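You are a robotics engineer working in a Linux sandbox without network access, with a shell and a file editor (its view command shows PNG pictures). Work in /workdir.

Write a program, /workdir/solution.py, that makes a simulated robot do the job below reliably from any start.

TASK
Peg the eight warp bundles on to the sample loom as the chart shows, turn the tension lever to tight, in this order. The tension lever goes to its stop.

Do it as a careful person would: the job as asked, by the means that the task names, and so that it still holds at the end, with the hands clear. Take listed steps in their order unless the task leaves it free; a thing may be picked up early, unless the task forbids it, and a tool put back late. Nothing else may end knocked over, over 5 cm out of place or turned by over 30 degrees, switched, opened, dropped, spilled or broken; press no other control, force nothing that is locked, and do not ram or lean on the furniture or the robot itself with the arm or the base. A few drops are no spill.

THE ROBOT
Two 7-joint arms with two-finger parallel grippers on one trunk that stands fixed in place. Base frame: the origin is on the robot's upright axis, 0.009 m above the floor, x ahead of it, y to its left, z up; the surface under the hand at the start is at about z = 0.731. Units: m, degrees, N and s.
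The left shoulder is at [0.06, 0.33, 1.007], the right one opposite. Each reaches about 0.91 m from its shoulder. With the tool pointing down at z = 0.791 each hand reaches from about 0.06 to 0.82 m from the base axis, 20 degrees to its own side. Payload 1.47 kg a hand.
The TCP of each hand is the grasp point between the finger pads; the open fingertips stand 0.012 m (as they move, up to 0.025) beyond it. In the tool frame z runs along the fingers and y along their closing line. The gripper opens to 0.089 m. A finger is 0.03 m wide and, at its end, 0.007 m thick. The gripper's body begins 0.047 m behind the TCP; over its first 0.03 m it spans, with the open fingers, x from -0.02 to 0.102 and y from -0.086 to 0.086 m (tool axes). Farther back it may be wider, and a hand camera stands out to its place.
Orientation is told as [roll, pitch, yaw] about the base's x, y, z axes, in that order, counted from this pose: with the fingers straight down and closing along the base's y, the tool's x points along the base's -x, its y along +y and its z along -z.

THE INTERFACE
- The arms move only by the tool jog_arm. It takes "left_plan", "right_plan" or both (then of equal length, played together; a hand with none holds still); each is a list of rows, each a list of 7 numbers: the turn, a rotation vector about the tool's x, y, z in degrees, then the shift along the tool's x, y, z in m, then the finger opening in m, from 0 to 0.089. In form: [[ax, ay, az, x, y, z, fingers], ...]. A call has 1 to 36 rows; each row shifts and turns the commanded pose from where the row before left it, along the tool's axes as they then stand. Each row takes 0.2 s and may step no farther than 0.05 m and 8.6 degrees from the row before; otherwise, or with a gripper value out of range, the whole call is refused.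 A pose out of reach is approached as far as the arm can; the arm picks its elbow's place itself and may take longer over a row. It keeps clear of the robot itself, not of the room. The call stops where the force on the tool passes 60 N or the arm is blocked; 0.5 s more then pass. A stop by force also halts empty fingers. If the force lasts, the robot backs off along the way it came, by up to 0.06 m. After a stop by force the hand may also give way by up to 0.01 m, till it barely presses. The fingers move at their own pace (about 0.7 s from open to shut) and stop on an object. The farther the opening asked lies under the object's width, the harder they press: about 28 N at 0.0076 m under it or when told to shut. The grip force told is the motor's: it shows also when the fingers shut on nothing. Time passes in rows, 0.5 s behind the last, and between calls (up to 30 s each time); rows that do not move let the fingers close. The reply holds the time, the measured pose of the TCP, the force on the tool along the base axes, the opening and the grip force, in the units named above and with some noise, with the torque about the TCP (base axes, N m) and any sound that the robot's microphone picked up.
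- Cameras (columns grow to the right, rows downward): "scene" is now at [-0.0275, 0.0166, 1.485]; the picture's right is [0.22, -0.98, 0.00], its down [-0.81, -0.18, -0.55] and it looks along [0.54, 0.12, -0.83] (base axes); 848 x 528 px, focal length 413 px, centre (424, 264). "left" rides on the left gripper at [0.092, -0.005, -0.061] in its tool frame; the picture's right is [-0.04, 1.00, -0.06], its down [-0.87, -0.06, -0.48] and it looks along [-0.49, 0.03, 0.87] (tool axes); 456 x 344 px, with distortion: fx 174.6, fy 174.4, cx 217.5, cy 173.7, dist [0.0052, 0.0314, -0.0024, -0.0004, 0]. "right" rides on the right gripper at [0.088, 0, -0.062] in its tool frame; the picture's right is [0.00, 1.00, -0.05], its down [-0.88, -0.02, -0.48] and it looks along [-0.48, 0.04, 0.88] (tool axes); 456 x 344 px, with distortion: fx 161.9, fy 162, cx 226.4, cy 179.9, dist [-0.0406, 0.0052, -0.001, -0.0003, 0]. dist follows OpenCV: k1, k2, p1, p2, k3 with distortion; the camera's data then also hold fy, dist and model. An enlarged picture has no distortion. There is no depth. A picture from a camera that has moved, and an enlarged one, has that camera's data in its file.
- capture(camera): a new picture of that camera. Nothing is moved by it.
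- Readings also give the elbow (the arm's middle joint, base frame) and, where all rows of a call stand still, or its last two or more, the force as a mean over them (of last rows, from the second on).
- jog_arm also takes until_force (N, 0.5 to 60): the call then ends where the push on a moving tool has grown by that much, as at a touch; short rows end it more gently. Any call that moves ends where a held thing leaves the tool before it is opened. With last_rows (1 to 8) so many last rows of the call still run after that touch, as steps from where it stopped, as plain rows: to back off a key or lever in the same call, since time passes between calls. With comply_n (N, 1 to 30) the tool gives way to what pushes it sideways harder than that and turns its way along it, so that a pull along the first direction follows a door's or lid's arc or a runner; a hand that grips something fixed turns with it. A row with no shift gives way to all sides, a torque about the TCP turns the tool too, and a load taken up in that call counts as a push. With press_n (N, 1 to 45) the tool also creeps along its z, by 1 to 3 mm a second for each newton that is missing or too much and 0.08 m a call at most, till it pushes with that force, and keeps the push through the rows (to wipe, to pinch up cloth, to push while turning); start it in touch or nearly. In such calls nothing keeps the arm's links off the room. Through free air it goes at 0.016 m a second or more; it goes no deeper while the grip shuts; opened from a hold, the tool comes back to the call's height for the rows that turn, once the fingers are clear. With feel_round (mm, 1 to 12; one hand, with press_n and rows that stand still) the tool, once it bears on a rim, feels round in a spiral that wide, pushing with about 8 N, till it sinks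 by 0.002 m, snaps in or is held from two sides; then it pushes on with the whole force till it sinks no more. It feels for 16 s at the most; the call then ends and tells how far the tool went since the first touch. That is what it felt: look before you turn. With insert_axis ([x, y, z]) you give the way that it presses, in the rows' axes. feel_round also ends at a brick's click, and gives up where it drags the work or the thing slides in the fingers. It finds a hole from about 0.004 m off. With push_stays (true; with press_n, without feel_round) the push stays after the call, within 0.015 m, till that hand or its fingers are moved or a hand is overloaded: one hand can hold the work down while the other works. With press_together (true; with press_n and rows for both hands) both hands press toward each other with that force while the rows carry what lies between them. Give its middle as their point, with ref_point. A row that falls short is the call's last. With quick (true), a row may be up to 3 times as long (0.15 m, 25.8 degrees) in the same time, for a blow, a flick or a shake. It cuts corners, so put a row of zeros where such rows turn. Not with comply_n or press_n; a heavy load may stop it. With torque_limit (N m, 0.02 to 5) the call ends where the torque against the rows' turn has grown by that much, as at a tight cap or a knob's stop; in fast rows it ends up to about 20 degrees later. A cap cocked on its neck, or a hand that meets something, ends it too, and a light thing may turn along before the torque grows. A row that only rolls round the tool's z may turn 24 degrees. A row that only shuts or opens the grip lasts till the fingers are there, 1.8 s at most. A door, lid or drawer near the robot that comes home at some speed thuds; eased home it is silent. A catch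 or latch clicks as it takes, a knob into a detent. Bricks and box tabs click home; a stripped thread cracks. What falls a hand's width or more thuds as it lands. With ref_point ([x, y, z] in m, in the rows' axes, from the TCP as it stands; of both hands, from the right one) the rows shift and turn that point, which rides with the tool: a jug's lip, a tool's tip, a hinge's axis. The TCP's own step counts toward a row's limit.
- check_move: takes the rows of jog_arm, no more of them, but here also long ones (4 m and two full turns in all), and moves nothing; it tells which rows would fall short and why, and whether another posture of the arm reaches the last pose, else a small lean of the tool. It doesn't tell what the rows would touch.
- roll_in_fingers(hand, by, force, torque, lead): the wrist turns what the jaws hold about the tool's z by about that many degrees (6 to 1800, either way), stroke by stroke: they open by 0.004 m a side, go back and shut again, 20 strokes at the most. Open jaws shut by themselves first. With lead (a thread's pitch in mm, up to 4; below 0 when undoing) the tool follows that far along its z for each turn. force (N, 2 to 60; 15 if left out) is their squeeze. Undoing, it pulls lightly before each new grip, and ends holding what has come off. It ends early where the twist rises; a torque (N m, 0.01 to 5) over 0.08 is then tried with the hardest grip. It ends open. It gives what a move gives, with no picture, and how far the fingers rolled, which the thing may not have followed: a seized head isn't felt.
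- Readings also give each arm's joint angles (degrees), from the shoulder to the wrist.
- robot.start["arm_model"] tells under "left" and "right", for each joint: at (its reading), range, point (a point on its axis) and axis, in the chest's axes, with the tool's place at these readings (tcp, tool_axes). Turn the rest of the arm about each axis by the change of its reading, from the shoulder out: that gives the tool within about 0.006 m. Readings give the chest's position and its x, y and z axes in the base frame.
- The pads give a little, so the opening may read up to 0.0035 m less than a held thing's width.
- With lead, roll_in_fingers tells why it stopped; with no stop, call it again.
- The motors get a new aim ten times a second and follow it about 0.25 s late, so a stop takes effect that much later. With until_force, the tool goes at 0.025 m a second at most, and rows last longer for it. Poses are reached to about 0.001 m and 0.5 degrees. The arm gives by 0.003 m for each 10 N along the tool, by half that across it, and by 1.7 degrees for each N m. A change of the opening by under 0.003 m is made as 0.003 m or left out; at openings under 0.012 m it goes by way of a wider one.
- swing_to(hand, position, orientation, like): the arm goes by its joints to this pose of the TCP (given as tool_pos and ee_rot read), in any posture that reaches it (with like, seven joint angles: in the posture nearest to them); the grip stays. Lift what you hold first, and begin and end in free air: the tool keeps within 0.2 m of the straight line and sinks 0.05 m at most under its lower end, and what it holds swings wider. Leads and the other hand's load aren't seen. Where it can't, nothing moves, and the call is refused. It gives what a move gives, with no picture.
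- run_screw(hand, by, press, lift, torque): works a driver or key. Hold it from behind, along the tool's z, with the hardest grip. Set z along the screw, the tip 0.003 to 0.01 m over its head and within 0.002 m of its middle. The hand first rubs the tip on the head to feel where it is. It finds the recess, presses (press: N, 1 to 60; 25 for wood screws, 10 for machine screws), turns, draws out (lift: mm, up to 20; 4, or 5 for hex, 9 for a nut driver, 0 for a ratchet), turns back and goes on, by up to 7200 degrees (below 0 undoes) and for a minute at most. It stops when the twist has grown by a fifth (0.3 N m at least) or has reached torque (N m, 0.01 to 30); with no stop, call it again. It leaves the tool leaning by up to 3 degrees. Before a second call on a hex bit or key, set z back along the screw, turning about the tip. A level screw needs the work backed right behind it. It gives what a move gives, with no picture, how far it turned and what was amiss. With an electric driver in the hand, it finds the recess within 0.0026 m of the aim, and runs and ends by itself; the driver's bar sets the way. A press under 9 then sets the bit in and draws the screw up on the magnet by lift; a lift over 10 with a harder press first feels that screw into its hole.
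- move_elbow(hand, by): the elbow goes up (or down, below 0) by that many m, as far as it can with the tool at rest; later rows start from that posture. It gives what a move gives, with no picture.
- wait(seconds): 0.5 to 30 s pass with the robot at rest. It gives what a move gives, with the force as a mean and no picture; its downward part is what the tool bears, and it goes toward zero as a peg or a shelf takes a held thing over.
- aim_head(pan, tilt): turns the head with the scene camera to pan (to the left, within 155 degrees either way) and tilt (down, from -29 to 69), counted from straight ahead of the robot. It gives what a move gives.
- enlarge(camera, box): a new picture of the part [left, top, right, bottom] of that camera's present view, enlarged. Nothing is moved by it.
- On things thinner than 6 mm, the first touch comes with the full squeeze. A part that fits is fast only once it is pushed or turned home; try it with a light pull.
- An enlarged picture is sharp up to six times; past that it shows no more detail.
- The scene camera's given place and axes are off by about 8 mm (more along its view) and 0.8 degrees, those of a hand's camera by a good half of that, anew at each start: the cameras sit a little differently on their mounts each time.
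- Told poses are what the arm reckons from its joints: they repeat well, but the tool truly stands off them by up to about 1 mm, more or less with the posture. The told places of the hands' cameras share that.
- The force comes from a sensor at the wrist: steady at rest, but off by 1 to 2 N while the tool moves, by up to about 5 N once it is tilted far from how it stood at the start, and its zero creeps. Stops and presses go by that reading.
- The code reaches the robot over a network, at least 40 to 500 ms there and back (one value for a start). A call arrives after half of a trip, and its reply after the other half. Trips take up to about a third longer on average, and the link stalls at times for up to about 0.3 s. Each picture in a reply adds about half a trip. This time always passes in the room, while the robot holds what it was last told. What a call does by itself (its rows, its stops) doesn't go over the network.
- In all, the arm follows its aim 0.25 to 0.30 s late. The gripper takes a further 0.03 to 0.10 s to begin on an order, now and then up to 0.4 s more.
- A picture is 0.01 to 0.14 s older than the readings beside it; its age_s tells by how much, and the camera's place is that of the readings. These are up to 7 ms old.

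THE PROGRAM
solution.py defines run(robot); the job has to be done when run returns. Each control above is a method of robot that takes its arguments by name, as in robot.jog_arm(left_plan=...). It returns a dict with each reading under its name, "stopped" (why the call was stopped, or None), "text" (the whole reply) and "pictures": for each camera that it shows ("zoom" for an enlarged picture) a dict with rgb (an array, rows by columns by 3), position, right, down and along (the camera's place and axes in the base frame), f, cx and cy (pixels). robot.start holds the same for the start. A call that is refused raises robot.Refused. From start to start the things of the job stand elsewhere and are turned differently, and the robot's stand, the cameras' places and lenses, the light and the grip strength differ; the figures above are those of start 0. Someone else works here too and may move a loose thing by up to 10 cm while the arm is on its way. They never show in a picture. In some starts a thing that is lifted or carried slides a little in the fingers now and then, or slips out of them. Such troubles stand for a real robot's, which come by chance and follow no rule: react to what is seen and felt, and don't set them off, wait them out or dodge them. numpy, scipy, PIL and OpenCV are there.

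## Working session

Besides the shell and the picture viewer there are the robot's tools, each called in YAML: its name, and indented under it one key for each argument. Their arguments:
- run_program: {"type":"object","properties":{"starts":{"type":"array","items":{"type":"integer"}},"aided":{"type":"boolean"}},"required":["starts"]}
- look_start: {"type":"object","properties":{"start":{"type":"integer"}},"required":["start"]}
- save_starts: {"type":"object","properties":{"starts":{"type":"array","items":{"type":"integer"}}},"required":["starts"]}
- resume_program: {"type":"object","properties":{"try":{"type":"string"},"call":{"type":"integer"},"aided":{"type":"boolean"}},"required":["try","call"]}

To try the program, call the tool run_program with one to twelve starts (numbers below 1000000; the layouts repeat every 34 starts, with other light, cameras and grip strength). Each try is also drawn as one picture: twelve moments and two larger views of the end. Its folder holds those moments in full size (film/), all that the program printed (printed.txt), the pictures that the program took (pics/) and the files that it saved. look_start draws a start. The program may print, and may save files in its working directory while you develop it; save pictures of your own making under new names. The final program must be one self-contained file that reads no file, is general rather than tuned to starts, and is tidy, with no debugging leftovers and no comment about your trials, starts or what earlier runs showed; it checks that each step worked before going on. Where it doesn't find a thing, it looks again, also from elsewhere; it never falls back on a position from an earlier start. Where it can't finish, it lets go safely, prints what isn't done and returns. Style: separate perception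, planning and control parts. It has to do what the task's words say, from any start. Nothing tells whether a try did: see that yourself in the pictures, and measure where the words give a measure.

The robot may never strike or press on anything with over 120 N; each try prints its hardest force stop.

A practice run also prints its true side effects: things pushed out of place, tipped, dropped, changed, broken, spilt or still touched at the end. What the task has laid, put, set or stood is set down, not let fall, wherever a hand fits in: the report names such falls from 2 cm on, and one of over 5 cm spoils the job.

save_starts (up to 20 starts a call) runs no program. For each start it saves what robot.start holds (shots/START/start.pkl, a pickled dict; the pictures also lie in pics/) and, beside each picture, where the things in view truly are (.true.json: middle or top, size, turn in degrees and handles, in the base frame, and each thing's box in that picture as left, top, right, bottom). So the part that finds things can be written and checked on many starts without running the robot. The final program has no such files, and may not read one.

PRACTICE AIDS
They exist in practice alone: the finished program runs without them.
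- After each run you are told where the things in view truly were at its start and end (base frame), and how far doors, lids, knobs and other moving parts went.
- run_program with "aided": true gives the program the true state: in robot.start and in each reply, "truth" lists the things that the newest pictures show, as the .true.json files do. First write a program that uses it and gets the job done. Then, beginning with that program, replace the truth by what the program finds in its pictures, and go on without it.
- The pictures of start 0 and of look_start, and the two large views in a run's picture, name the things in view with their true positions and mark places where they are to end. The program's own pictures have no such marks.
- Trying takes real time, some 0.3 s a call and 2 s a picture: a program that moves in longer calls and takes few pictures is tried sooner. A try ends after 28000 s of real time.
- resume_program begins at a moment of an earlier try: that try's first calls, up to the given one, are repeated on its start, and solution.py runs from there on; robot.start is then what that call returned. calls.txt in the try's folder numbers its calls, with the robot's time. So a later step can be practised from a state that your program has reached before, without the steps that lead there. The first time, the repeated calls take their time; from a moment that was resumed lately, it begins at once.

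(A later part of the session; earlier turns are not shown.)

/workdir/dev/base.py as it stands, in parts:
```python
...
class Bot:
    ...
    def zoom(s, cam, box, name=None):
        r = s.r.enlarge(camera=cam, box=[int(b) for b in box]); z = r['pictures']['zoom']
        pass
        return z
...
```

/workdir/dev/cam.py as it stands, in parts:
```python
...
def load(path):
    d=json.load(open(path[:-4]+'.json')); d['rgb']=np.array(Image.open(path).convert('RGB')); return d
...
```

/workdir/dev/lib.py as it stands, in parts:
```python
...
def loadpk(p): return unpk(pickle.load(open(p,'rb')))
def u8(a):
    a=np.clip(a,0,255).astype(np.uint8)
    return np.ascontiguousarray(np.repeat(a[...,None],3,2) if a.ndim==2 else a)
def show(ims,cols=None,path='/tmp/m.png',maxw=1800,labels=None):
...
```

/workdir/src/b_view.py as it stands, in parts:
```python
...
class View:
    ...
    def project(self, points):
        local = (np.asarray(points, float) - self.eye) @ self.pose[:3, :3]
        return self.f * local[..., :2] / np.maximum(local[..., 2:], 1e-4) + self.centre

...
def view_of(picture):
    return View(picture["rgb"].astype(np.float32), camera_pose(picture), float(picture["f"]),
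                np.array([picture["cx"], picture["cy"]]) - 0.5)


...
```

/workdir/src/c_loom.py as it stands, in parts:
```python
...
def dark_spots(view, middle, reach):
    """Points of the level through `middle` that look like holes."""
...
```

run_program:
  starts: [0,1,2,3,4,5,6,7,8,9,10,11]
  aided: true

```text
start 0: the program ran to its end; ended at 68 s after 60 calls; force stops 0; side effects: none; picture: runs/008_start0/film.png
truly, at the start (base frame, m): warp bundle middle [0.52, 0.491, 0.74]; warp peg middle [0.56, 0.601, 0.744], turned 131.0 degrees; warp peg middle [0.48, 0.381, 0.738], turned -49.0 degrees; warp bundle middle [0.532, -0.129, 0.74]; warp peg middle [0.502, -0.217, 0.744], turned 134.0 degrees; warp peg middle [0.532, -0.016, 0.738], turned 153.0 degrees; warp bundle middle [0.59, 0.553, 0.743]; warp peg middle [0.479, 0.535, 0.744], turned -97.0 degrees; warp peg middle [0.701, 0.548, 0.738], turned -150.0 degrees; warp bundle middle [0.602, -0.172, 0.744]; warp peg middle [0.496, -0.147, 0.744], turned 155.0 degrees; warp peg middle [0.709, -0.178, 0.738], turned 165.0 degrees; warp bundle middle [0.548, 0.341, 0.733]; warp peg middle [0.435, 0.363, 0.738], turned 107.0 degrees; warp peg middle [0.669, 0.334, 0.738], turned -89.0 degrees; warp bundle middle [0.314, -0.078, 0.707]
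truly, at the end (base frame, m): warp bundle middle [0.52, 0.491, 0.74]; warp peg middle [0.56, 0.601, 0.744], turned 131.0 degrees; warp peg middle [0.48, 0.381, 0.738], turned -49.0 degrees; warp bundle middle [0.532, -0.129, 0.74]; warp peg middle [0.502, -0.217, 0.744], turned 134.0 degrees; warp peg middle [0.532, -0.016, 0.738], turned 153.0 degrees; warp bundle middle [0.59, 0.553, 0.743]; warp peg middle [0.479, 0.535, 0.744], turned -97.0 degrees; warp peg middle [0.701, 0.548, 0.738], turned -150.0 degrees; warp bundle middle [0.602, -0.172, 0.744]; warp peg middle [0.496, -0.147, 0.744], turned 155.0 degrees; warp peg middle [0.709, -0.178, 0.738], turned 165.0 degrees; warp bundle middle [0.548, 0.341, 0.733]; warp peg middle [0.435, 0.363, 0.738], turned 107.0 degrees; warp peg middle [0.669, 0.334, 0.738], turned -89.0 degrees; warp bundle middle [0.314, -0.078, 0.707]
13 15.7; 16 18.4; 16 20.7; 8 22.9; 13 26.7; 16 44.9; 15 48.2; 16 50.4; 12 52.5; 16 55.8; the right hand cannot reach [0.46 0.33 1.09]

 [0.4236, 0.1721, 0.8054, 0.0056, 0.03, 0.2299, -0.0003] 0.19
left [0.1 4.5 4. ] [-0.2  -0.12 -0.05]
right [-5.6  2.  -6.3] [-0.05  0.24  0.19]

start 1: the program ran to its end; ended at 65 s after 58 calls; force stops 0; side effects: none; picture: runs/008_start1/film.png
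truly, at the start (base frame, m): warp bundle middle [0.478, 0.448, 0.739]; warp peg middle [0.416, 0.471, 0.744], turned 61.0 degrees; warp peg middle [0.531, 0.511, 0.744], turned 11.0 degrees; warp bundle middle [0.629, -0.241, 0.748]; warp peg middle [0.574, -0.257, 0.744], turned -157.0 degrees; warp peg middle [0.734, -0.235, 0.738], turned -59.0 degrees; warp bundle middle [0.448, 0.362, 0.734]; warp peg middle [0.333, 0.373, 0.738], turned 169.0 degrees; warp peg middle [0.565, 0.354, 0.738], turned -42.0 degrees; warp bundle middle [0.592, -0.24, 0.741]; warp peg middle [0.608, -0.331, 0.738], turned -60.0 degrees; warp peg middle [0.607, -0.22, 0.744], turned -20.0 degrees; warp bundle middle [0.539, 0.388, 0.737]; warp peg middle [0.421, 0.41, 0.744], turned 129.0 degrees; warp peg middle [0.655, 0.354, 0.738], turned -151.0 degrees; warp bundle middle [0.545, -0.161, 0.743]
truly, at the end (base frame, m): warp bundle middle [0.478, 0.448, 0.739]; warp peg middle [0.416, 0.471, 0.744], turned 61.0 degrees; warp peg middle [0.531, 0.511, 0.744], turned 11.0 degrees; warp bundle middle [0.629, -0.241, 0.748]; warp peg middle [0.574, -0.257, 0.744], turned -157.0 degrees; warp peg middle [0.734, -0.235, 0.738], turned -59.0 degrees; warp bundle middle [0.448, 0.362, 0.734]; warp peg middle [0.333, 0.373, 0.738], turned 169.0 degrees; warp peg middle [0.565, 0.354, 0.738], turned -42.0 degrees; warp bundle middle [0.592, -0.24, 0.741]; warp peg middle [0.608, -0.331, 0.738], turned -60.0 degrees; warp peg middle [0.607, -0.22, 0.744], turned -20.0 degrees; warp bundle middle [0.539, 0.388, 0.737]; warp peg middle [0.421, 0.41, 0.744], turned 129.0 degrees; warp peg middle [0.655, 0.354, 0.738], turned -151.0 degrees; warp bundle middle [0.545, -0.161, 0.743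]
left 0 the left hand cannot reach [0.47 0.14 0.97]
12 15.3; 16 17.7; 16 19.8; 12 23.6; 15 42.0; 15 45.4; 16 47.6; 8 49.6; 8 53.0; the right hand cannot reach [0.41 0.31 1.09]

 [0.4007, 0.1404, 0.8059, 0.1156, 0.03, 0.2298, 0.0001] 0.13
left [-1.1  1.3  1.1] [-0.34  0.03 -0.31]
right [  3.6  -2.1 -13.1] [ 0.01  0.41 -0.57]

start 2: the program ran to its end; ended at 58 s after 60 calls; force stops 0; side effects: none; picture: runs/008_start2/film.png
truly, at the start (base frame, m): warp bundle middle [0.562, 0.382, 0.76]; warp peg middle [0.453, 0.383, 0.761], turned -80.0 degrees; warp peg middle [0.672, 0.379, 0.755], turned 98.0 degrees; warp bundle middle [0.612, -0.245, 0.76]; warp peg middle [0.506, -0.28, 0.761], turned -104.0 degrees; warp peg middle [0.719, -0.226, 0.755], turned 167.0 degrees; warp bundle middle [0.564, 0.533, 0.761]; warp peg middle [0.509, 0.485, 0.761], turned -98.0 degrees; warp peg middle [0.668, 0.546, 0.755], turned -79.0 degrees; warp bundle middle [0.605, -0.067, 0.75]; warp peg middle [0.497, -0.097, 0.755], turned -75.0 degrees; warp peg middle [0.719, -0.048, 0.755], turned 30.0 degrees; warp bundle middle [0.575, 0.627, 0.75]; warp peg middle [0.626, 0.647, 0.755], turned -52.0 degrees; warp peg middle [0.525, 0.577, 0.755], turned -165.0 degrees; warp bundle middle [0.552, -0.245, 0.758]
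truly, at the end (base frame, m): warp bundle middle [0.562, 0.382, 0.76]; warp peg middle [0.453, 0.383, 0.761], turned -80.0 degrees; warp peg middle [0.672, 0.379, 0.755], turned 98.0 degrees; warp bundle middle [0.612, -0.245, 0.76]; warp peg middle [0.506, -0.28, 0.761], turned -104.0 degrees; warp peg middle [0.719, -0.226, 0.755], turned 167.0 degrees; warp bundle middle [0.564, 0.533, 0.761]; warp peg middle [0.509, 0.485, 0.761], turned -98.0 degrees; warp peg middle [0.668, 0.546, 0.755], turned -79.0 degrees; warp bundle middle [0.605, -0.067, 0.75]; warp peg middle [0.497, -0.097, 0.755], turned -75.0 degrees; warp peg middle [0.719, -0.048, 0.755], turned 30.0 degrees; warp bundle middle [0.575, 0.627, 0.75]; warp peg middle [0.626, 0.647, 0.755], turned -52.0 degrees; warp peg middle [0.525, 0.577, 0.755], turned -165.0 degrees; warp bundle middle [0.552, -0.245, 0.758]
12 14.9; 7 17.4; 16 19.4; 7 21.2; 8 24.7; 8 39.3; 6 41.7; 16 43.6; 7 45.2; 8 48.5; the right hand cannot reach [0.41 0.29 1.08]

 [0.4155, 0.114, 0.8221, 0.082, 0.03, 0.2303, -0.0] 0.15
left [2.9 1.1 1.2] [0.16 0.51 0.28]
right [-1.3 -2.  -0.6] [ 0.12 -0.01 -0.01]

start 3: the program ran to its end; ended at 66 s after 60 calls; force stops 0; side effects: none; picture: runs/008_start3/film.png
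truly, at the start (base frame, m): warp bundle middle [0.582, 0.537, 0.753]; warp peg middle [0.622, 0.478, 0.758], turned -19.0 degrees; warp peg middle [0.587, 0.612, 0.752], turned -1.0 degrees; warp bundle middle [0.574, -0.279, 0.752]; warp peg middle [0.511, -0.353, 0.752], turned -91.0 degrees; warp peg middle [0.662, -0.291, 0.757], turned -43.0 degrees; warp bundle middle [0.598, 0.526, 0.758]; warp peg middle [0.491, 0.473, 0.758], turned 112.0 degrees; warp peg middle [0.697, 0.582, 0.752], turned -155.0 degrees; warp bundle middle [0.77, -0.003, 0.752]; warp peg middle [0.745, -0.01, 0.757], turned 31.0 degrees; warp peg middle [0.774, 0.053, 0.752], turned 170.0 degrees; warp bundle middle [0.397, 0.485, 0.759]; warp peg middle [0.368, 0.544, 0.752], turned 99.0 degrees; warp peg middle [0.364, 0.497, 0.752], turned 2.0 degrees; warp bundle middle [0.483, -0.281, 0.755]
truly, at the end (base frame, m): warp bundle middle [0.582, 0.537, 0.753]; warp peg middle [0.622, 0.478, 0.758], turned -19.0 degrees; warp peg middle [0.587, 0.612, 0.752], turned -1.0 degrees; warp bundle middle [0.574, -0.279, 0.752]; warp peg middle [0.511, -0.353, 0.752], turned -91.0 degrees; warp peg middle [0.662, -0.291, 0.757], turned -43.0 degrees; warp bundle middle [0.598, 0.526, 0.758]; warp peg middle [0.491, 0.473, 0.758], turned 112.0 degrees; warp peg middle [0.697, 0.582, 0.752], turned -155.0 degrees; warp bundle middle [0.77, -0.003, 0.752]; warp peg middle [0.745, -0.01, 0.757], turned 31.0 degrees; warp peg middle [0.774, 0.053, 0.752], turned 170.0 degrees; warp bundle middle [0.397, 0.485, 0.759]; warp peg middle [0.368, 0.544, 0.752], turned 99.0 degrees; warp peg middle [0.364, 0.497, 0.752], turned 2.0 degrees; warp bundle middle [0.483, -0.281, 0.755]
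7 15.2; 7 18.0; 16 20.3; 8 22.3; 8 26.0; 10 43.9; 8 46.4; 16 48.6; 10 50.6; 14 54.0; the right hand cannot reach [0.46 0.32 1.09]

 [0.458, 0.1327, 0.8187, 0.0807, 0.03, 0.2309, -0.0012] 0.31
left [ 0.2 -0.7  1.4] [ 0.69 -0.13  0.78]
right [ 1.4 -1.2 -2. ] [ 0.16  0.29 -0.41]

start 4: the program ran to its end; ended at 57 s after 58 calls; force stops 0; side effects: none; picture: runs/008_start4/film.png
truly, at the start (base frame, m): warp bundle middle [0.444, 0.461, 0.753]; warp peg middle [0.413, 0.572, 0.752], turned 46.0 degrees; warp peg middle [0.496, 0.406, 0.759], turned -62.0 degrees; warp bundle middle [0.343, -0.274, 0.748]; warp peg middle [0.336, -0.28, 0.752], turned 129.0 degrees; warp peg middle [0.319, -0.311, 0.752], turned -106.0 degrees; warp bundle middle [0.416, 0.476, 0.753]; warp peg middle [0.385, 0.501, 0.758], turned 4.0 degrees; warp peg middle [0.402, 0.377, 0.758], turned -143.0 degrees; warp bundle middle [0.571, -0.246, 0.758]; warp peg middle [0.466, -0.226, 0.758], turned 154.0 degrees; warp peg middle [0.674, -0.21, 0.752], turned -63.0 degrees; warp bundle middle [0.48, 0.286, 0.747]; warp peg middle [0.414, 0.285, 0.752], turned 154.0 degrees; warp peg middle [0.547, 0.276, 0.752], turned -142.0 degrees; warp bundle middle [0.568, -0.015, 0.769]
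truly, at the end (base frame, m): warp bundle middle [0.444, 0.461, 0.753]; warp peg middle [0.413, 0.572, 0.752], turned 46.0 degrees; warp peg middle [0.496, 0.406, 0.759], turned -62.0 degrees; warp bundle middle [0.343, -0.274, 0.748]; warp peg middle [0.336, -0.28, 0.752], turned 129.0 degrees; warp peg middle [0.319, -0.311, 0.752], turned -106.0 degrees; warp bundle middle [0.416, 0.476, 0.753]; warp peg middle [0.385, 0.501, 0.758], turned 4.0 degrees; warp peg middle [0.402, 0.377, 0.758], turned -143.0 degrees; warp bundle middle [0.571, -0.246, 0.758]; warp peg middle [0.466, -0.226, 0.758], turned 154.0 degrees; warp peg middle [0.674, -0.21, 0.752], turned -63.0 degrees; warp bundle middle [0.48, 0.286, 0.747]; warp peg middle [0.414, 0.285, 0.752], turned 154.0 degrees; warp peg middle [0.547, 0.276, 0.752], turned -142.0 degrees; warp bundle middle [0.568, -0.015, 0.769]
left 0 the left hand cannot reach [0.44 0.07 0.97]
8 14.8; 16 16.9; 14 18.7; 15 22.2; 6 37.7; 6 40.2; 8 43.0; 6 44.9; 7 48.3; the right hand cannot reach [0.36 0.25 1.09]

 [0.3624, 0.0736, 0.8193, 0.1082, 0.0298, 0.2291, 0.0008] 0.22
left [-1.9 -0.1 -6.5] [ 0.17  0.21 -0.25]
right [ 3.1 -0.   4.7] [0.03 0.54 0.33]

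start 5: the program ran to its end; ended at 73 s after 60 calls; force stops 0; side effects: none; picture: runs/008_start5/film.png
truly, at the start (base frame, m): warp bundle middle [0.595, 0.366, 0.745]; warp peg middle [0.483, 0.38, 0.746], turned -145.0 degrees; warp peg middle [0.702, 0.355, 0.74], turned 61.0 degrees; warp bundle middle [0.513, -0.21, 0.74]; warp peg middle [0.519, -0.091, 0.74], turned 143.0 degrees; warp peg middle [0.514, -0.328, 0.747], turned -59.0 degrees; warp bundle middle [0.605, 0.48, 0.745]; warp peg middle [0.512, 0.498, 0.746], turned 139.0 degrees; warp peg middle [0.702, 0.473, 0.74], turned -168.0 degrees; warp bundle middle [0.641, -0.322, 0.737]; warp peg middle [0.65, -0.315, 0.74], turned 33.0 degrees; warp peg middle [0.655, -0.279, 0.74], turned 168.0 degrees; warp bundle middle [0.458, 0.521, 0.743]; warp peg middle [0.512, 0.591, 0.74], turned -7.0 degrees; warp peg middle [0.38, 0.494, 0.74], turned -79.0 degrees; warp bundle middle [0.468, -0.377, 0.734]
truly, at the end (base frame, m): warp bundle middle [0.595, 0.366, 0.745]; warp peg middle [0.483, 0.38, 0.746], turned -145.0 degrees; warp peg middle [0.702, 0.355, 0.74], turned 61.0 degrees; warp bundle middle [0.513, -0.21, 0.74]; warp peg middle [0.519, -0.091, 0.74], turned 143.0 degrees; warp peg middle [0.514, -0.328, 0.747], turned -59.0 degrees; warp bundle middle [0.605, 0.48, 0.745]; warp peg middle [0.512, 0.498, 0.746], turned 139.0 degrees; warp peg middle [0.702, 0.473, 0.74], turned -168.0 degrees; warp bundle middle [0.641, -0.322, 0.737]; warp peg middle [0.65, -0.315, 0.74], turned 33.0 degrees; warp peg middle [0.655, -0.279, 0.74], turned 168.0 degrees; warp bundle middle [0.458, 0.521, 0.743]; warp peg middle [0.512, 0.591, 0.74], turned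 -7.0 degrees; warp peg middle [0.38, 0.494, 0.74], turned -79.0 degrees; warp bundle middle [0.468, -0.377, 0.734]
14 15.6; 16 18.6; 16 21.0; 8 23.3; 13 27.2; 16 47.4; 14 51.0; 16 53.5; 13 55.6; 14 59.4; the right hand cannot reach [0.44 0.24 1.08]

 [0.3932, 0.1161, 0.8073, -0.1139, 0.03, 0.23, 0.0001] 0.1
left [5.8 1.3 5.9] [-0.06 -0.44  0.18]
right [-4.6 -3.4 -4.2] [ 0.35 -0.15  0.48]

start 6: the program crashed; ended at 12 s after 3 calls; force stops 0; side effects: none; picture: runs/008_start6/film.png
truly, at the start (base frame, m): warp bundle middle [0.487, 0.422, 0.754]; warp peg middle [0.37, 0.405, 0.755], turned -16.0 degrees; warp peg middle [0.598, 0.428, 0.749], turned 121.0 degrees; warp bundle middle [0.371, -0.239, 0.755]; warp peg middle [0.357, -0.352, 0.749], turned 120.0 degrees; warp peg middle [0.386, -0.126, 0.755], turned -40.0 degrees; warp bundle middle [0.329, 0.452, 0.76]; warp peg middle [0.311, 0.357, 0.749], turned 80.0 degrees; warp peg middle [0.388, 0.477, 0.755], turned -31.0 degrees; warp bundle middle [0.525, -0.192, 0.755]; warp peg middle [0.405, -0.199, 0.755], turned -67.0 degrees; warp peg middle [0.637, -0.193, 0.749], turned -134.0 degrees; warp bundle middle [0.445, 0.422, 0.754]; warp peg middle [0.36, 0.459, 0.755], turned -179.0 degrees; warp peg middle [0.472, 0.448, 0.755], turned 99.0 degrees; warp bundle middle [0.415, -0.233, 0.749]
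truly, at the end (base frame, m): warp bundle middle [0.487, 0.422, 0.754]; warp peg middle [0.37, 0.405, 0.755], turned -16.0 degrees; warp peg middle [0.598, 0.428, 0.749], turned 121.0 degrees; warp bundle middle [0.371, -0.239, 0.755]; warp peg middle [0.357, -0.352, 0.749], turned 120.0 degrees; warp peg middle [0.386, -0.126, 0.755], turned -40.0 degrees; warp bundle middle [0.329, 0.452, 0.76]; warp peg middle [0.311, 0.357, 0.749], turned 80.0 degrees; warp peg middle [0.388, 0.477, 0.755], turned -31.0 degrees; warp bundle middle [0.525, -0.192, 0.755]; warp peg middle [0.405, -0.199, 0.755], turned -67.0 degrees; warp peg middle [0.637, -0.193, 0.749], turned -134.0 degrees; warp bundle middle [0.445, 0.422, 0.754]; warp peg middle [0.36, 0.459, 0.755], turned -179.0 degrees; warp peg middle [0.472, 0.448, 0.755], turned 99.0 degrees; warp bundle middle [0.415, -0.233, 0.749]
Traceback (most recent call last):
  File "solution.py", line 539, in run
    c=loom.holes.mean((0,1))
      ^^^^^^^^^^
AttributeError: 'NoneType' object has no attribute 'holes'

start 7: the program crashed; ended at 12 s after 3 calls; force stops 0; side effects: none; picture: runs/008_start7/film.png
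truly, at the start (base frame, m): warp bundle middle [0.417, 0.43, 0.753]; warp peg middle [0.343, 0.473, 0.758], turned -128.0 degrees; warp peg middle [0.47, 0.471, 0.758], turned 98.0 degrees; warp bundle middle [0.553, -0.299, 0.756]; warp peg middle [0.485, -0.363, 0.752], turned -77.0 degrees; warp peg middle [0.658, -0.297, 0.752], turned -178.0 degrees; warp bundle middle [0.402, 0.415, 0.754]; warp peg middle [0.392, 0.397, 0.758], turned 6.0 degrees; warp peg middle [0.424, 0.332, 0.752], turned -75.0 degrees; warp bundle middle [0.41, -0.103, 0.755]; warp peg middle [0.329, -0.103, 0.752], turned -79.0 degrees; warp peg middle [0.439, -0.06, 0.752], turned 176.0 degrees; warp bundle middle [0.431, 0.308, 0.747]; warp peg middle [0.317, 0.295, 0.752], turned 153.0 degrees; warp peg middle [0.505, 0.338, 0.752], turned 109.0 degrees; warp bundle middle [0.478, -0.354, 0.75]
truly, at the end (base frame, m): warp bundle middle [0.417, 0.43, 0.753]; warp peg middle [0.343, 0.473, 0.758], turned -128.0 degrees; warp peg middle [0.47, 0.471, 0.758], turned 98.0 degrees; warp bundle middle [0.553, -0.299, 0.756]; warp peg middle [0.485, -0.363, 0.752], turned -77.0 degrees; warp peg middle [0.658, -0.297, 0.752], turned -178.0 degrees; warp bundle middle [0.402, 0.415, 0.754]; warp peg middle [0.392, 0.397, 0.758], turned 6.0 degrees; warp peg middle [0.424, 0.332, 0.752], turned -75.0 degrees; warp bundle middle [0.41, -0.103, 0.755]; warp peg middle [0.329, -0.103, 0.752], turned -79.0 degrees; warp peg middle [0.439, -0.06, 0.752], turned 176.0 degrees; warp bundle middle [0.431, 0.308, 0.747]; warp peg middle [0.317, 0.295, 0.752], turned 153.0 degrees; warp peg middle [0.505, 0.338, 0.752], turned 109.0 degrees; warp bundle middle [0.478, -0.354, 0.75]
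Traceback (most recent call last):
  File "solution.py", line 539, in run
    c=loom.holes.mean((0,1))
      ^^^^^^^^^^
AttributeError: 'NoneType' object has no attribute 'holes'

start 8: the program crashed; ended at 12 s after 3 calls; force stops 0; side effects: none; picture: runs/008_start8/film.png
truly, at the start (base frame, m): warp bundle middle [0.495, 0.384, 0.756]; warp peg middle [0.488, 0.38, 0.756], turned -7.0 degrees; warp peg middle [0.57, 0.356, 0.75], turned -124.0 degrees; warp bundle middle [0.562, -0.274, 0.757]; warp peg middle [0.454, -0.289, 0.756], turned 158.0 degrees; warp peg middle [0.65, -0.308, 0.75], turned 131.0 degrees; warp bundle middle [0.458, 0.375, 0.755]; warp peg middle [0.53, 0.322, 0.75], turned 52.0 degrees; warp peg middle [0.435, 0.385, 0.759], turned -153.0 degrees; warp bundle middle [0.54, -0.238, 0.756]; warp peg middle [0.433, -0.276, 0.756], turned -176.0 degrees; warp peg middle [0.656, -0.223, 0.75], turned -86.0 degrees; warp bundle middle [0.491, 0.365, 0.756]; warp peg middle [0.401, 0.371, 0.756], turned 109.0 degrees; warp peg middle [0.604, 0.388, 0.75], turned 76.0 degrees; warp bundle middle [0.628, -0.322, 0.752]
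truly, at the end (base frame, m): warp bundle middle [0.495, 0.384, 0.756]; warp peg middle [0.488, 0.38, 0.756], turned -7.0 degrees; warp peg middle [0.57, 0.356, 0.75], turned -124.0 degrees; warp bundle middle [0.562, -0.274, 0.757]; warp peg middle [0.454, -0.289, 0.756], turned 158.0 degrees; warp peg middle [0.65, -0.308, 0.75], turned 131.0 degrees; warp bundle middle [0.458, 0.375, 0.755]; warp peg middle [0.53, 0.322, 0.75], turned 52.0 degrees; warp peg middle [0.435, 0.385, 0.759], turned -153.0 degrees; warp bundle middle [0.54, -0.238, 0.756]; warp peg middle [0.433, -0.276, 0.756], turned -176.0 degrees; warp peg middle [0.656, -0.223, 0.75], turned -86.0 degrees; warp bundle middle [0.491, 0.365, 0.756]; warp peg middle [0.401, 0.371, 0.756], turned 109.0 degrees; warp peg middle [0.604, 0.388, 0.75], turned 76.0 degrees; warp bundle middle [0.628, -0.322, 0.752]
Traceback (most recent call last):
  File "solution.py", line 539, in run
    c=loom.holes.mean((0,1))
      ^^^^^^^^^^
AttributeError: 'NoneType' object has no attribute 'holes'

start 9: the program ran to its end; ended at 75 s after 58 calls; force stops 0; side effects: none; picture: runs/008_start9/film.png
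truly, at the start (base frame, m): warp bundle middle [0.542, 0.38, 0.744]; warp peg middle [0.441, 0.418, 0.744], turned 175.0 degrees; warp peg middle [0.651, 0.364, 0.738], turned 137.0 degrees; warp bundle middle [0.65, -0.284, 0.747]; warp peg middle [0.702, -0.34, 0.738], turned 148.0 degrees; warp peg middle [0.681, -0.286, 0.738], turned 60.0 degrees; warp bundle middle [0.549, 0.484, 0.744]; warp peg middle [0.469, 0.454, 0.744], turned -3.0 degrees; warp peg middle [0.652, 0.507, 0.738], turned 179.0 degrees; warp bundle middle [0.574, -0.231, 0.744]; warp peg middle [0.463, -0.265, 0.744], turned 33.0 degrees; warp peg middle [0.684, -0.224, 0.738], turned 166.0 degrees; warp bundle middle [0.499, 0.285, 0.733]; warp peg middle [0.439, 0.289, 0.738], turned 97.0 degrees; warp peg middle [0.603, 0.283, 0.738], turned 34.0 degrees; warp bundle middle [0.562, -0.165, 0.739]
truly, at the end (base frame, m): warp bundle middle [0.542, 0.38, 0.744]; warp peg middle [0.441, 0.418, 0.744], turned 175.0 degrees; warp peg middle [0.651, 0.364, 0.738], turned 137.0 degrees; warp bundle middle [0.65, -0.284, 0.747]; warp peg middle [0.702, -0.34, 0.738], turned 148.0 degrees; warp peg middle [0.681, -0.286, 0.738], turned 60.0 degrees; warp bundle middle [0.549, 0.484, 0.744]; warp peg middle [0.469, 0.454, 0.744], turned -3.0 degrees; warp peg middle [0.652, 0.507, 0.738], turned 179.0 degrees; warp bundle middle [0.574, -0.231, 0.744]; warp peg middle [0.463, -0.265, 0.744], turned 33.0 degrees; warp peg middle [0.684, -0.224, 0.738], turned 166.0 degrees; warp bundle middle [0.499, 0.285, 0.733]; warp peg middle [0.439, 0.289, 0.738], turned 97.0 degrees; warp peg middle [0.603, 0.283, 0.738], turned 34.0 degrees; warp bundle middle [0.562, -0.165, 0.739]
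left 0 the left hand cannot reach [0.46 0.1  0.97]
13 16.0; 16 18.6; 15 21.1; 12 25.2; 15 47.2; 8 50.3; 16 53.0; 14 55.6; 14 59.5; the right hand cannot reach [0.4  0.26 1.09]

 [0.385, 0.0967, 0.8062, 0.0419, 0.03, 0.2301, -0.0003] 0.2
left [5.3 2.6 4. ] [-0.14 -0.06 -0.34]
right [ 1.3 -7.6  1.6] [-0.12 -0.21  0.11]

start 10: the program crashed; ended at 8 s after 3 calls; force stops 0; side effects: none; picture: runs/008_start10/film.png
truly, at the start (base frame, m): warp bundle middle [0.515, 0.423, 0.746]; warp peg middle [0.611, 0.417, 0.741], turned 162.0 degrees; warp peg middle [0.481, 0.48, 0.741], turned 28.0 degrees; warp bundle middle [0.511, -0.382, 0.746]; warp peg middle [0.424, -0.337, 0.747], turned -160.0 degrees; warp peg middle [0.62, -0.405, 0.741], turned -87.0 degrees; warp bundle middle [0.442, 0.445, 0.74]; warp peg middle [0.479, 0.335, 0.747], turned 122.0 degrees; warp bundle middle [0.356, -0.271, 0.746]; warp peg middle [0.415, -0.195, 0.741], turned 110.0 degrees; warp peg middle [0.261, -0.297, 0.741], turned 17.0 degrees; warp bundle middle [0.381, 0.197, 0.736]; warp peg middle [0.494, 0.183, 0.741], turned -85.0 degrees; warp peg middle [0.263, 0.216, 0.741], turned -106.0 degrees; warp bundle middle [0.341, -0.411, 0.74]; warp peg middle [0.251, -0.468, 0.741], turned -138.0 degrees
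truly, at the end (base frame, m): warp bundle middle [0.515, 0.423, 0.746]; warp peg middle [0.611, 0.417, 0.741], turned 162.0 degrees; warp peg middle [0.481, 0.48, 0.741], turned 28.0 degrees; warp bundle middle [0.511, -0.382, 0.746]; warp peg middle [0.424, -0.337, 0.747], turned -160.0 degrees; warp peg middle [0.62, -0.405, 0.741], turned -87.0 degrees; warp bundle middle [0.442, 0.445, 0.74]; warp peg middle [0.479, 0.335, 0.747], turned 122.0 degrees; warp peg middle [0.387, 0.547, 0.741], turned -76.0 degrees; warp bundle middle [0.356, -0.271, 0.746]; warp peg middle [0.415, -0.195, 0.741], turned 110.0 degrees; warp peg middle [0.261, -0.297, 0.741], turned 17.0 degrees; warp bundle middle [0.381, 0.197, 0.736]; warp peg middle [0.494, 0.183, 0.741], turned -85.0 degrees; warp peg middle [0.263, 0.216, 0.741], turned -106.0 degrees; warp bundle middle [0.341, -0.411, 0.74]
Traceback (most recent call last):
  File "solution.py", line 539, in run
    c=loom.holes.mean((0,1))
      ^^^^^^^^^^
AttributeError: 'NoneType' object has no attribute 'holes'

start 11: the program ran to its end; ended at 59 s after 60 calls; force stops 0; side effects: none; picture: runs/008_start11/film.png
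truly, at the start (base frame, m): warp bundle middle [0.604, 0.466, 0.745]; warp peg middle [0.497, 0.483, 0.746], turned 111.0 degrees; warp peg middle [0.698, 0.444, 0.74], turned 0.0 degrees; warp bundle middle [0.595, -0.034, 0.735]; warp peg middle [0.683, -0.009, 0.74], turned 94.0 degrees; warp peg middle [0.575, -0.02, 0.745], turned -6.0 degrees; warp bundle middle [0.713, 0.342, 0.735]; warp peg middle [0.707, 0.357, 0.74], turned -61.0 degrees; warp peg middle [0.732, 0.334, 0.744], turned 51.0 degrees; warp bundle middle [0.632, -0.148, 0.745]; warp peg middle [0.555, -0.189, 0.746], turned -168.0 degrees; warp peg middle [0.732, -0.165, 0.74], turned -166.0 degrees; warp bundle middle [0.592, 0.522, 0.741]; warp peg middle [0.527, 0.451, 0.746], turned 133.0 degrees; warp peg middle [0.608, 0.596, 0.74], turned 70.0 degrees; warp bundle middle [0.448, -0.081, 0.742]
truly, at the end (base frame, m): warp bundle middle [0.604, 0.466, 0.745]; warp peg middle [0.497, 0.483, 0.746], turned 111.0 degrees; warp peg middle [0.698, 0.444, 0.74], turned 0.0 degrees; warp bundle middle [0.595, -0.034, 0.735]; warp peg middle [0.683, -0.009, 0.74], turned 94.0 degrees; warp peg middle [0.575, -0.02, 0.745], turned -6.0 degrees; warp bundle middle [0.713, 0.342, 0.735]; warp peg middle [0.707, 0.357, 0.74], turned -61.0 degrees; warp peg middle [0.732, 0.334, 0.744], turned 51.0 degrees; warp bundle middle [0.632, -0.148, 0.745]; warp peg middle [0.555, -0.189, 0.746], turned -168.0 degrees; warp peg middle [0.732, -0.165, 0.74], turned -166.0 degrees; warp bundle middle [0.592, 0.522, 0.741]; warp peg middle [0.527, 0.451, 0.746], turned 133.0 degrees; warp peg middle [0.608, 0.596, 0.74], turned 70.0 degrees; warp bundle middle [0.448, -0.081, 0.742]
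15 14.5; 15 17.0; 16 19.1; 16 20.9; 13 24.4; 14 39.8; 15 42.9; 16 44.8; 13 46.5; 13 49.7; the right hand cannot reach [0.46 0.31 1.09]

 [0.4512, 0.1348, 0.8073, 0.0583, 0.03, 0.2297, -0.0003] 0.18
left [ 3.7  6.  -5.5] [ 0.13  0.12 -0.  ]
right [-4.   5.2 -5.5] [0.13 0.08 0.79]
```

```bash
cd /workdir; ls -la --time-style=full-iso runs/008*/printed.txt | cut -c30-; df -h /workdir | tail -1
```

```text
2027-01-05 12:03:44.538732912 +0000 runs/008_start0/printed.txt
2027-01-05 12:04:19.190734179 +0000 runs/008_start1/printed.txt
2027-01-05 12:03:34.118732531 +0000 runs/008_start10/printed.txt
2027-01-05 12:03:41.322732795 +0000 runs/008_start11/printed.txt
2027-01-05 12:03:58.982733440 +0000 runs/008_start2/printed.txt
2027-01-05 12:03:45.134732934 +0000 runs/008_start3/printed.txt
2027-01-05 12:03:58.118733409 +0000 runs/008_start4/printed.txt
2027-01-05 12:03:49.134733080 +0000 runs/008_start5/printed.txt
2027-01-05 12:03:17.662731930 +0000 runs/008_start6/printed.txt
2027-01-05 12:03:37.886732669 +0000 runs/008_start7/printed.txt
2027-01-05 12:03:18.098731946 +0000 runs/008_start8/printed.txt
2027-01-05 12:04:25.318734403 +0000 runs/008_start9/printed.txt
/dev/vda        252G  1.8G   80G   3% /
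```

```bash
cd /workdir; cat >> dev/lib.py <<'EOF'
def pic(path):
    d=json.load(open(path[:-4]+'.json')); d['rgb']=np.array(Image.open(path).convert('RGB')); return view_of(d)
EOF
python3 -c "
exec(open('dev/lib.py').read())
ims=[]
for s in (6,7,8,10):
    v=pic(sorted(glob.glob(f'runs/008_start{s}/pics/*zoom.png'))[0]); im=u8(cv2.resize(v.rgb,None,fx=1.3,fy=1.3))
    for p in dark_spots(v,np.array([.5,.08,.8]),.36): cv2.circle(im,tuple((v.project(p)*1.3).astype(int)),7,(0,255,0),1)
    ims.append(im)
for s in (2,4):
    d=loadpk(f'runs/008_start{s}/survey.pkl'); v,f=d['sight']['right'][1]; im=u8(cv2.resize(v.rgb,None,fx=1.3,fy=1.3))
    for k,p in f: cv2.circle(im,tuple((p*1.3).astype(int)),9,(0,255,0),1)
    ims.append(im)
show(ims,3)
"
```

```text
(no output)
```

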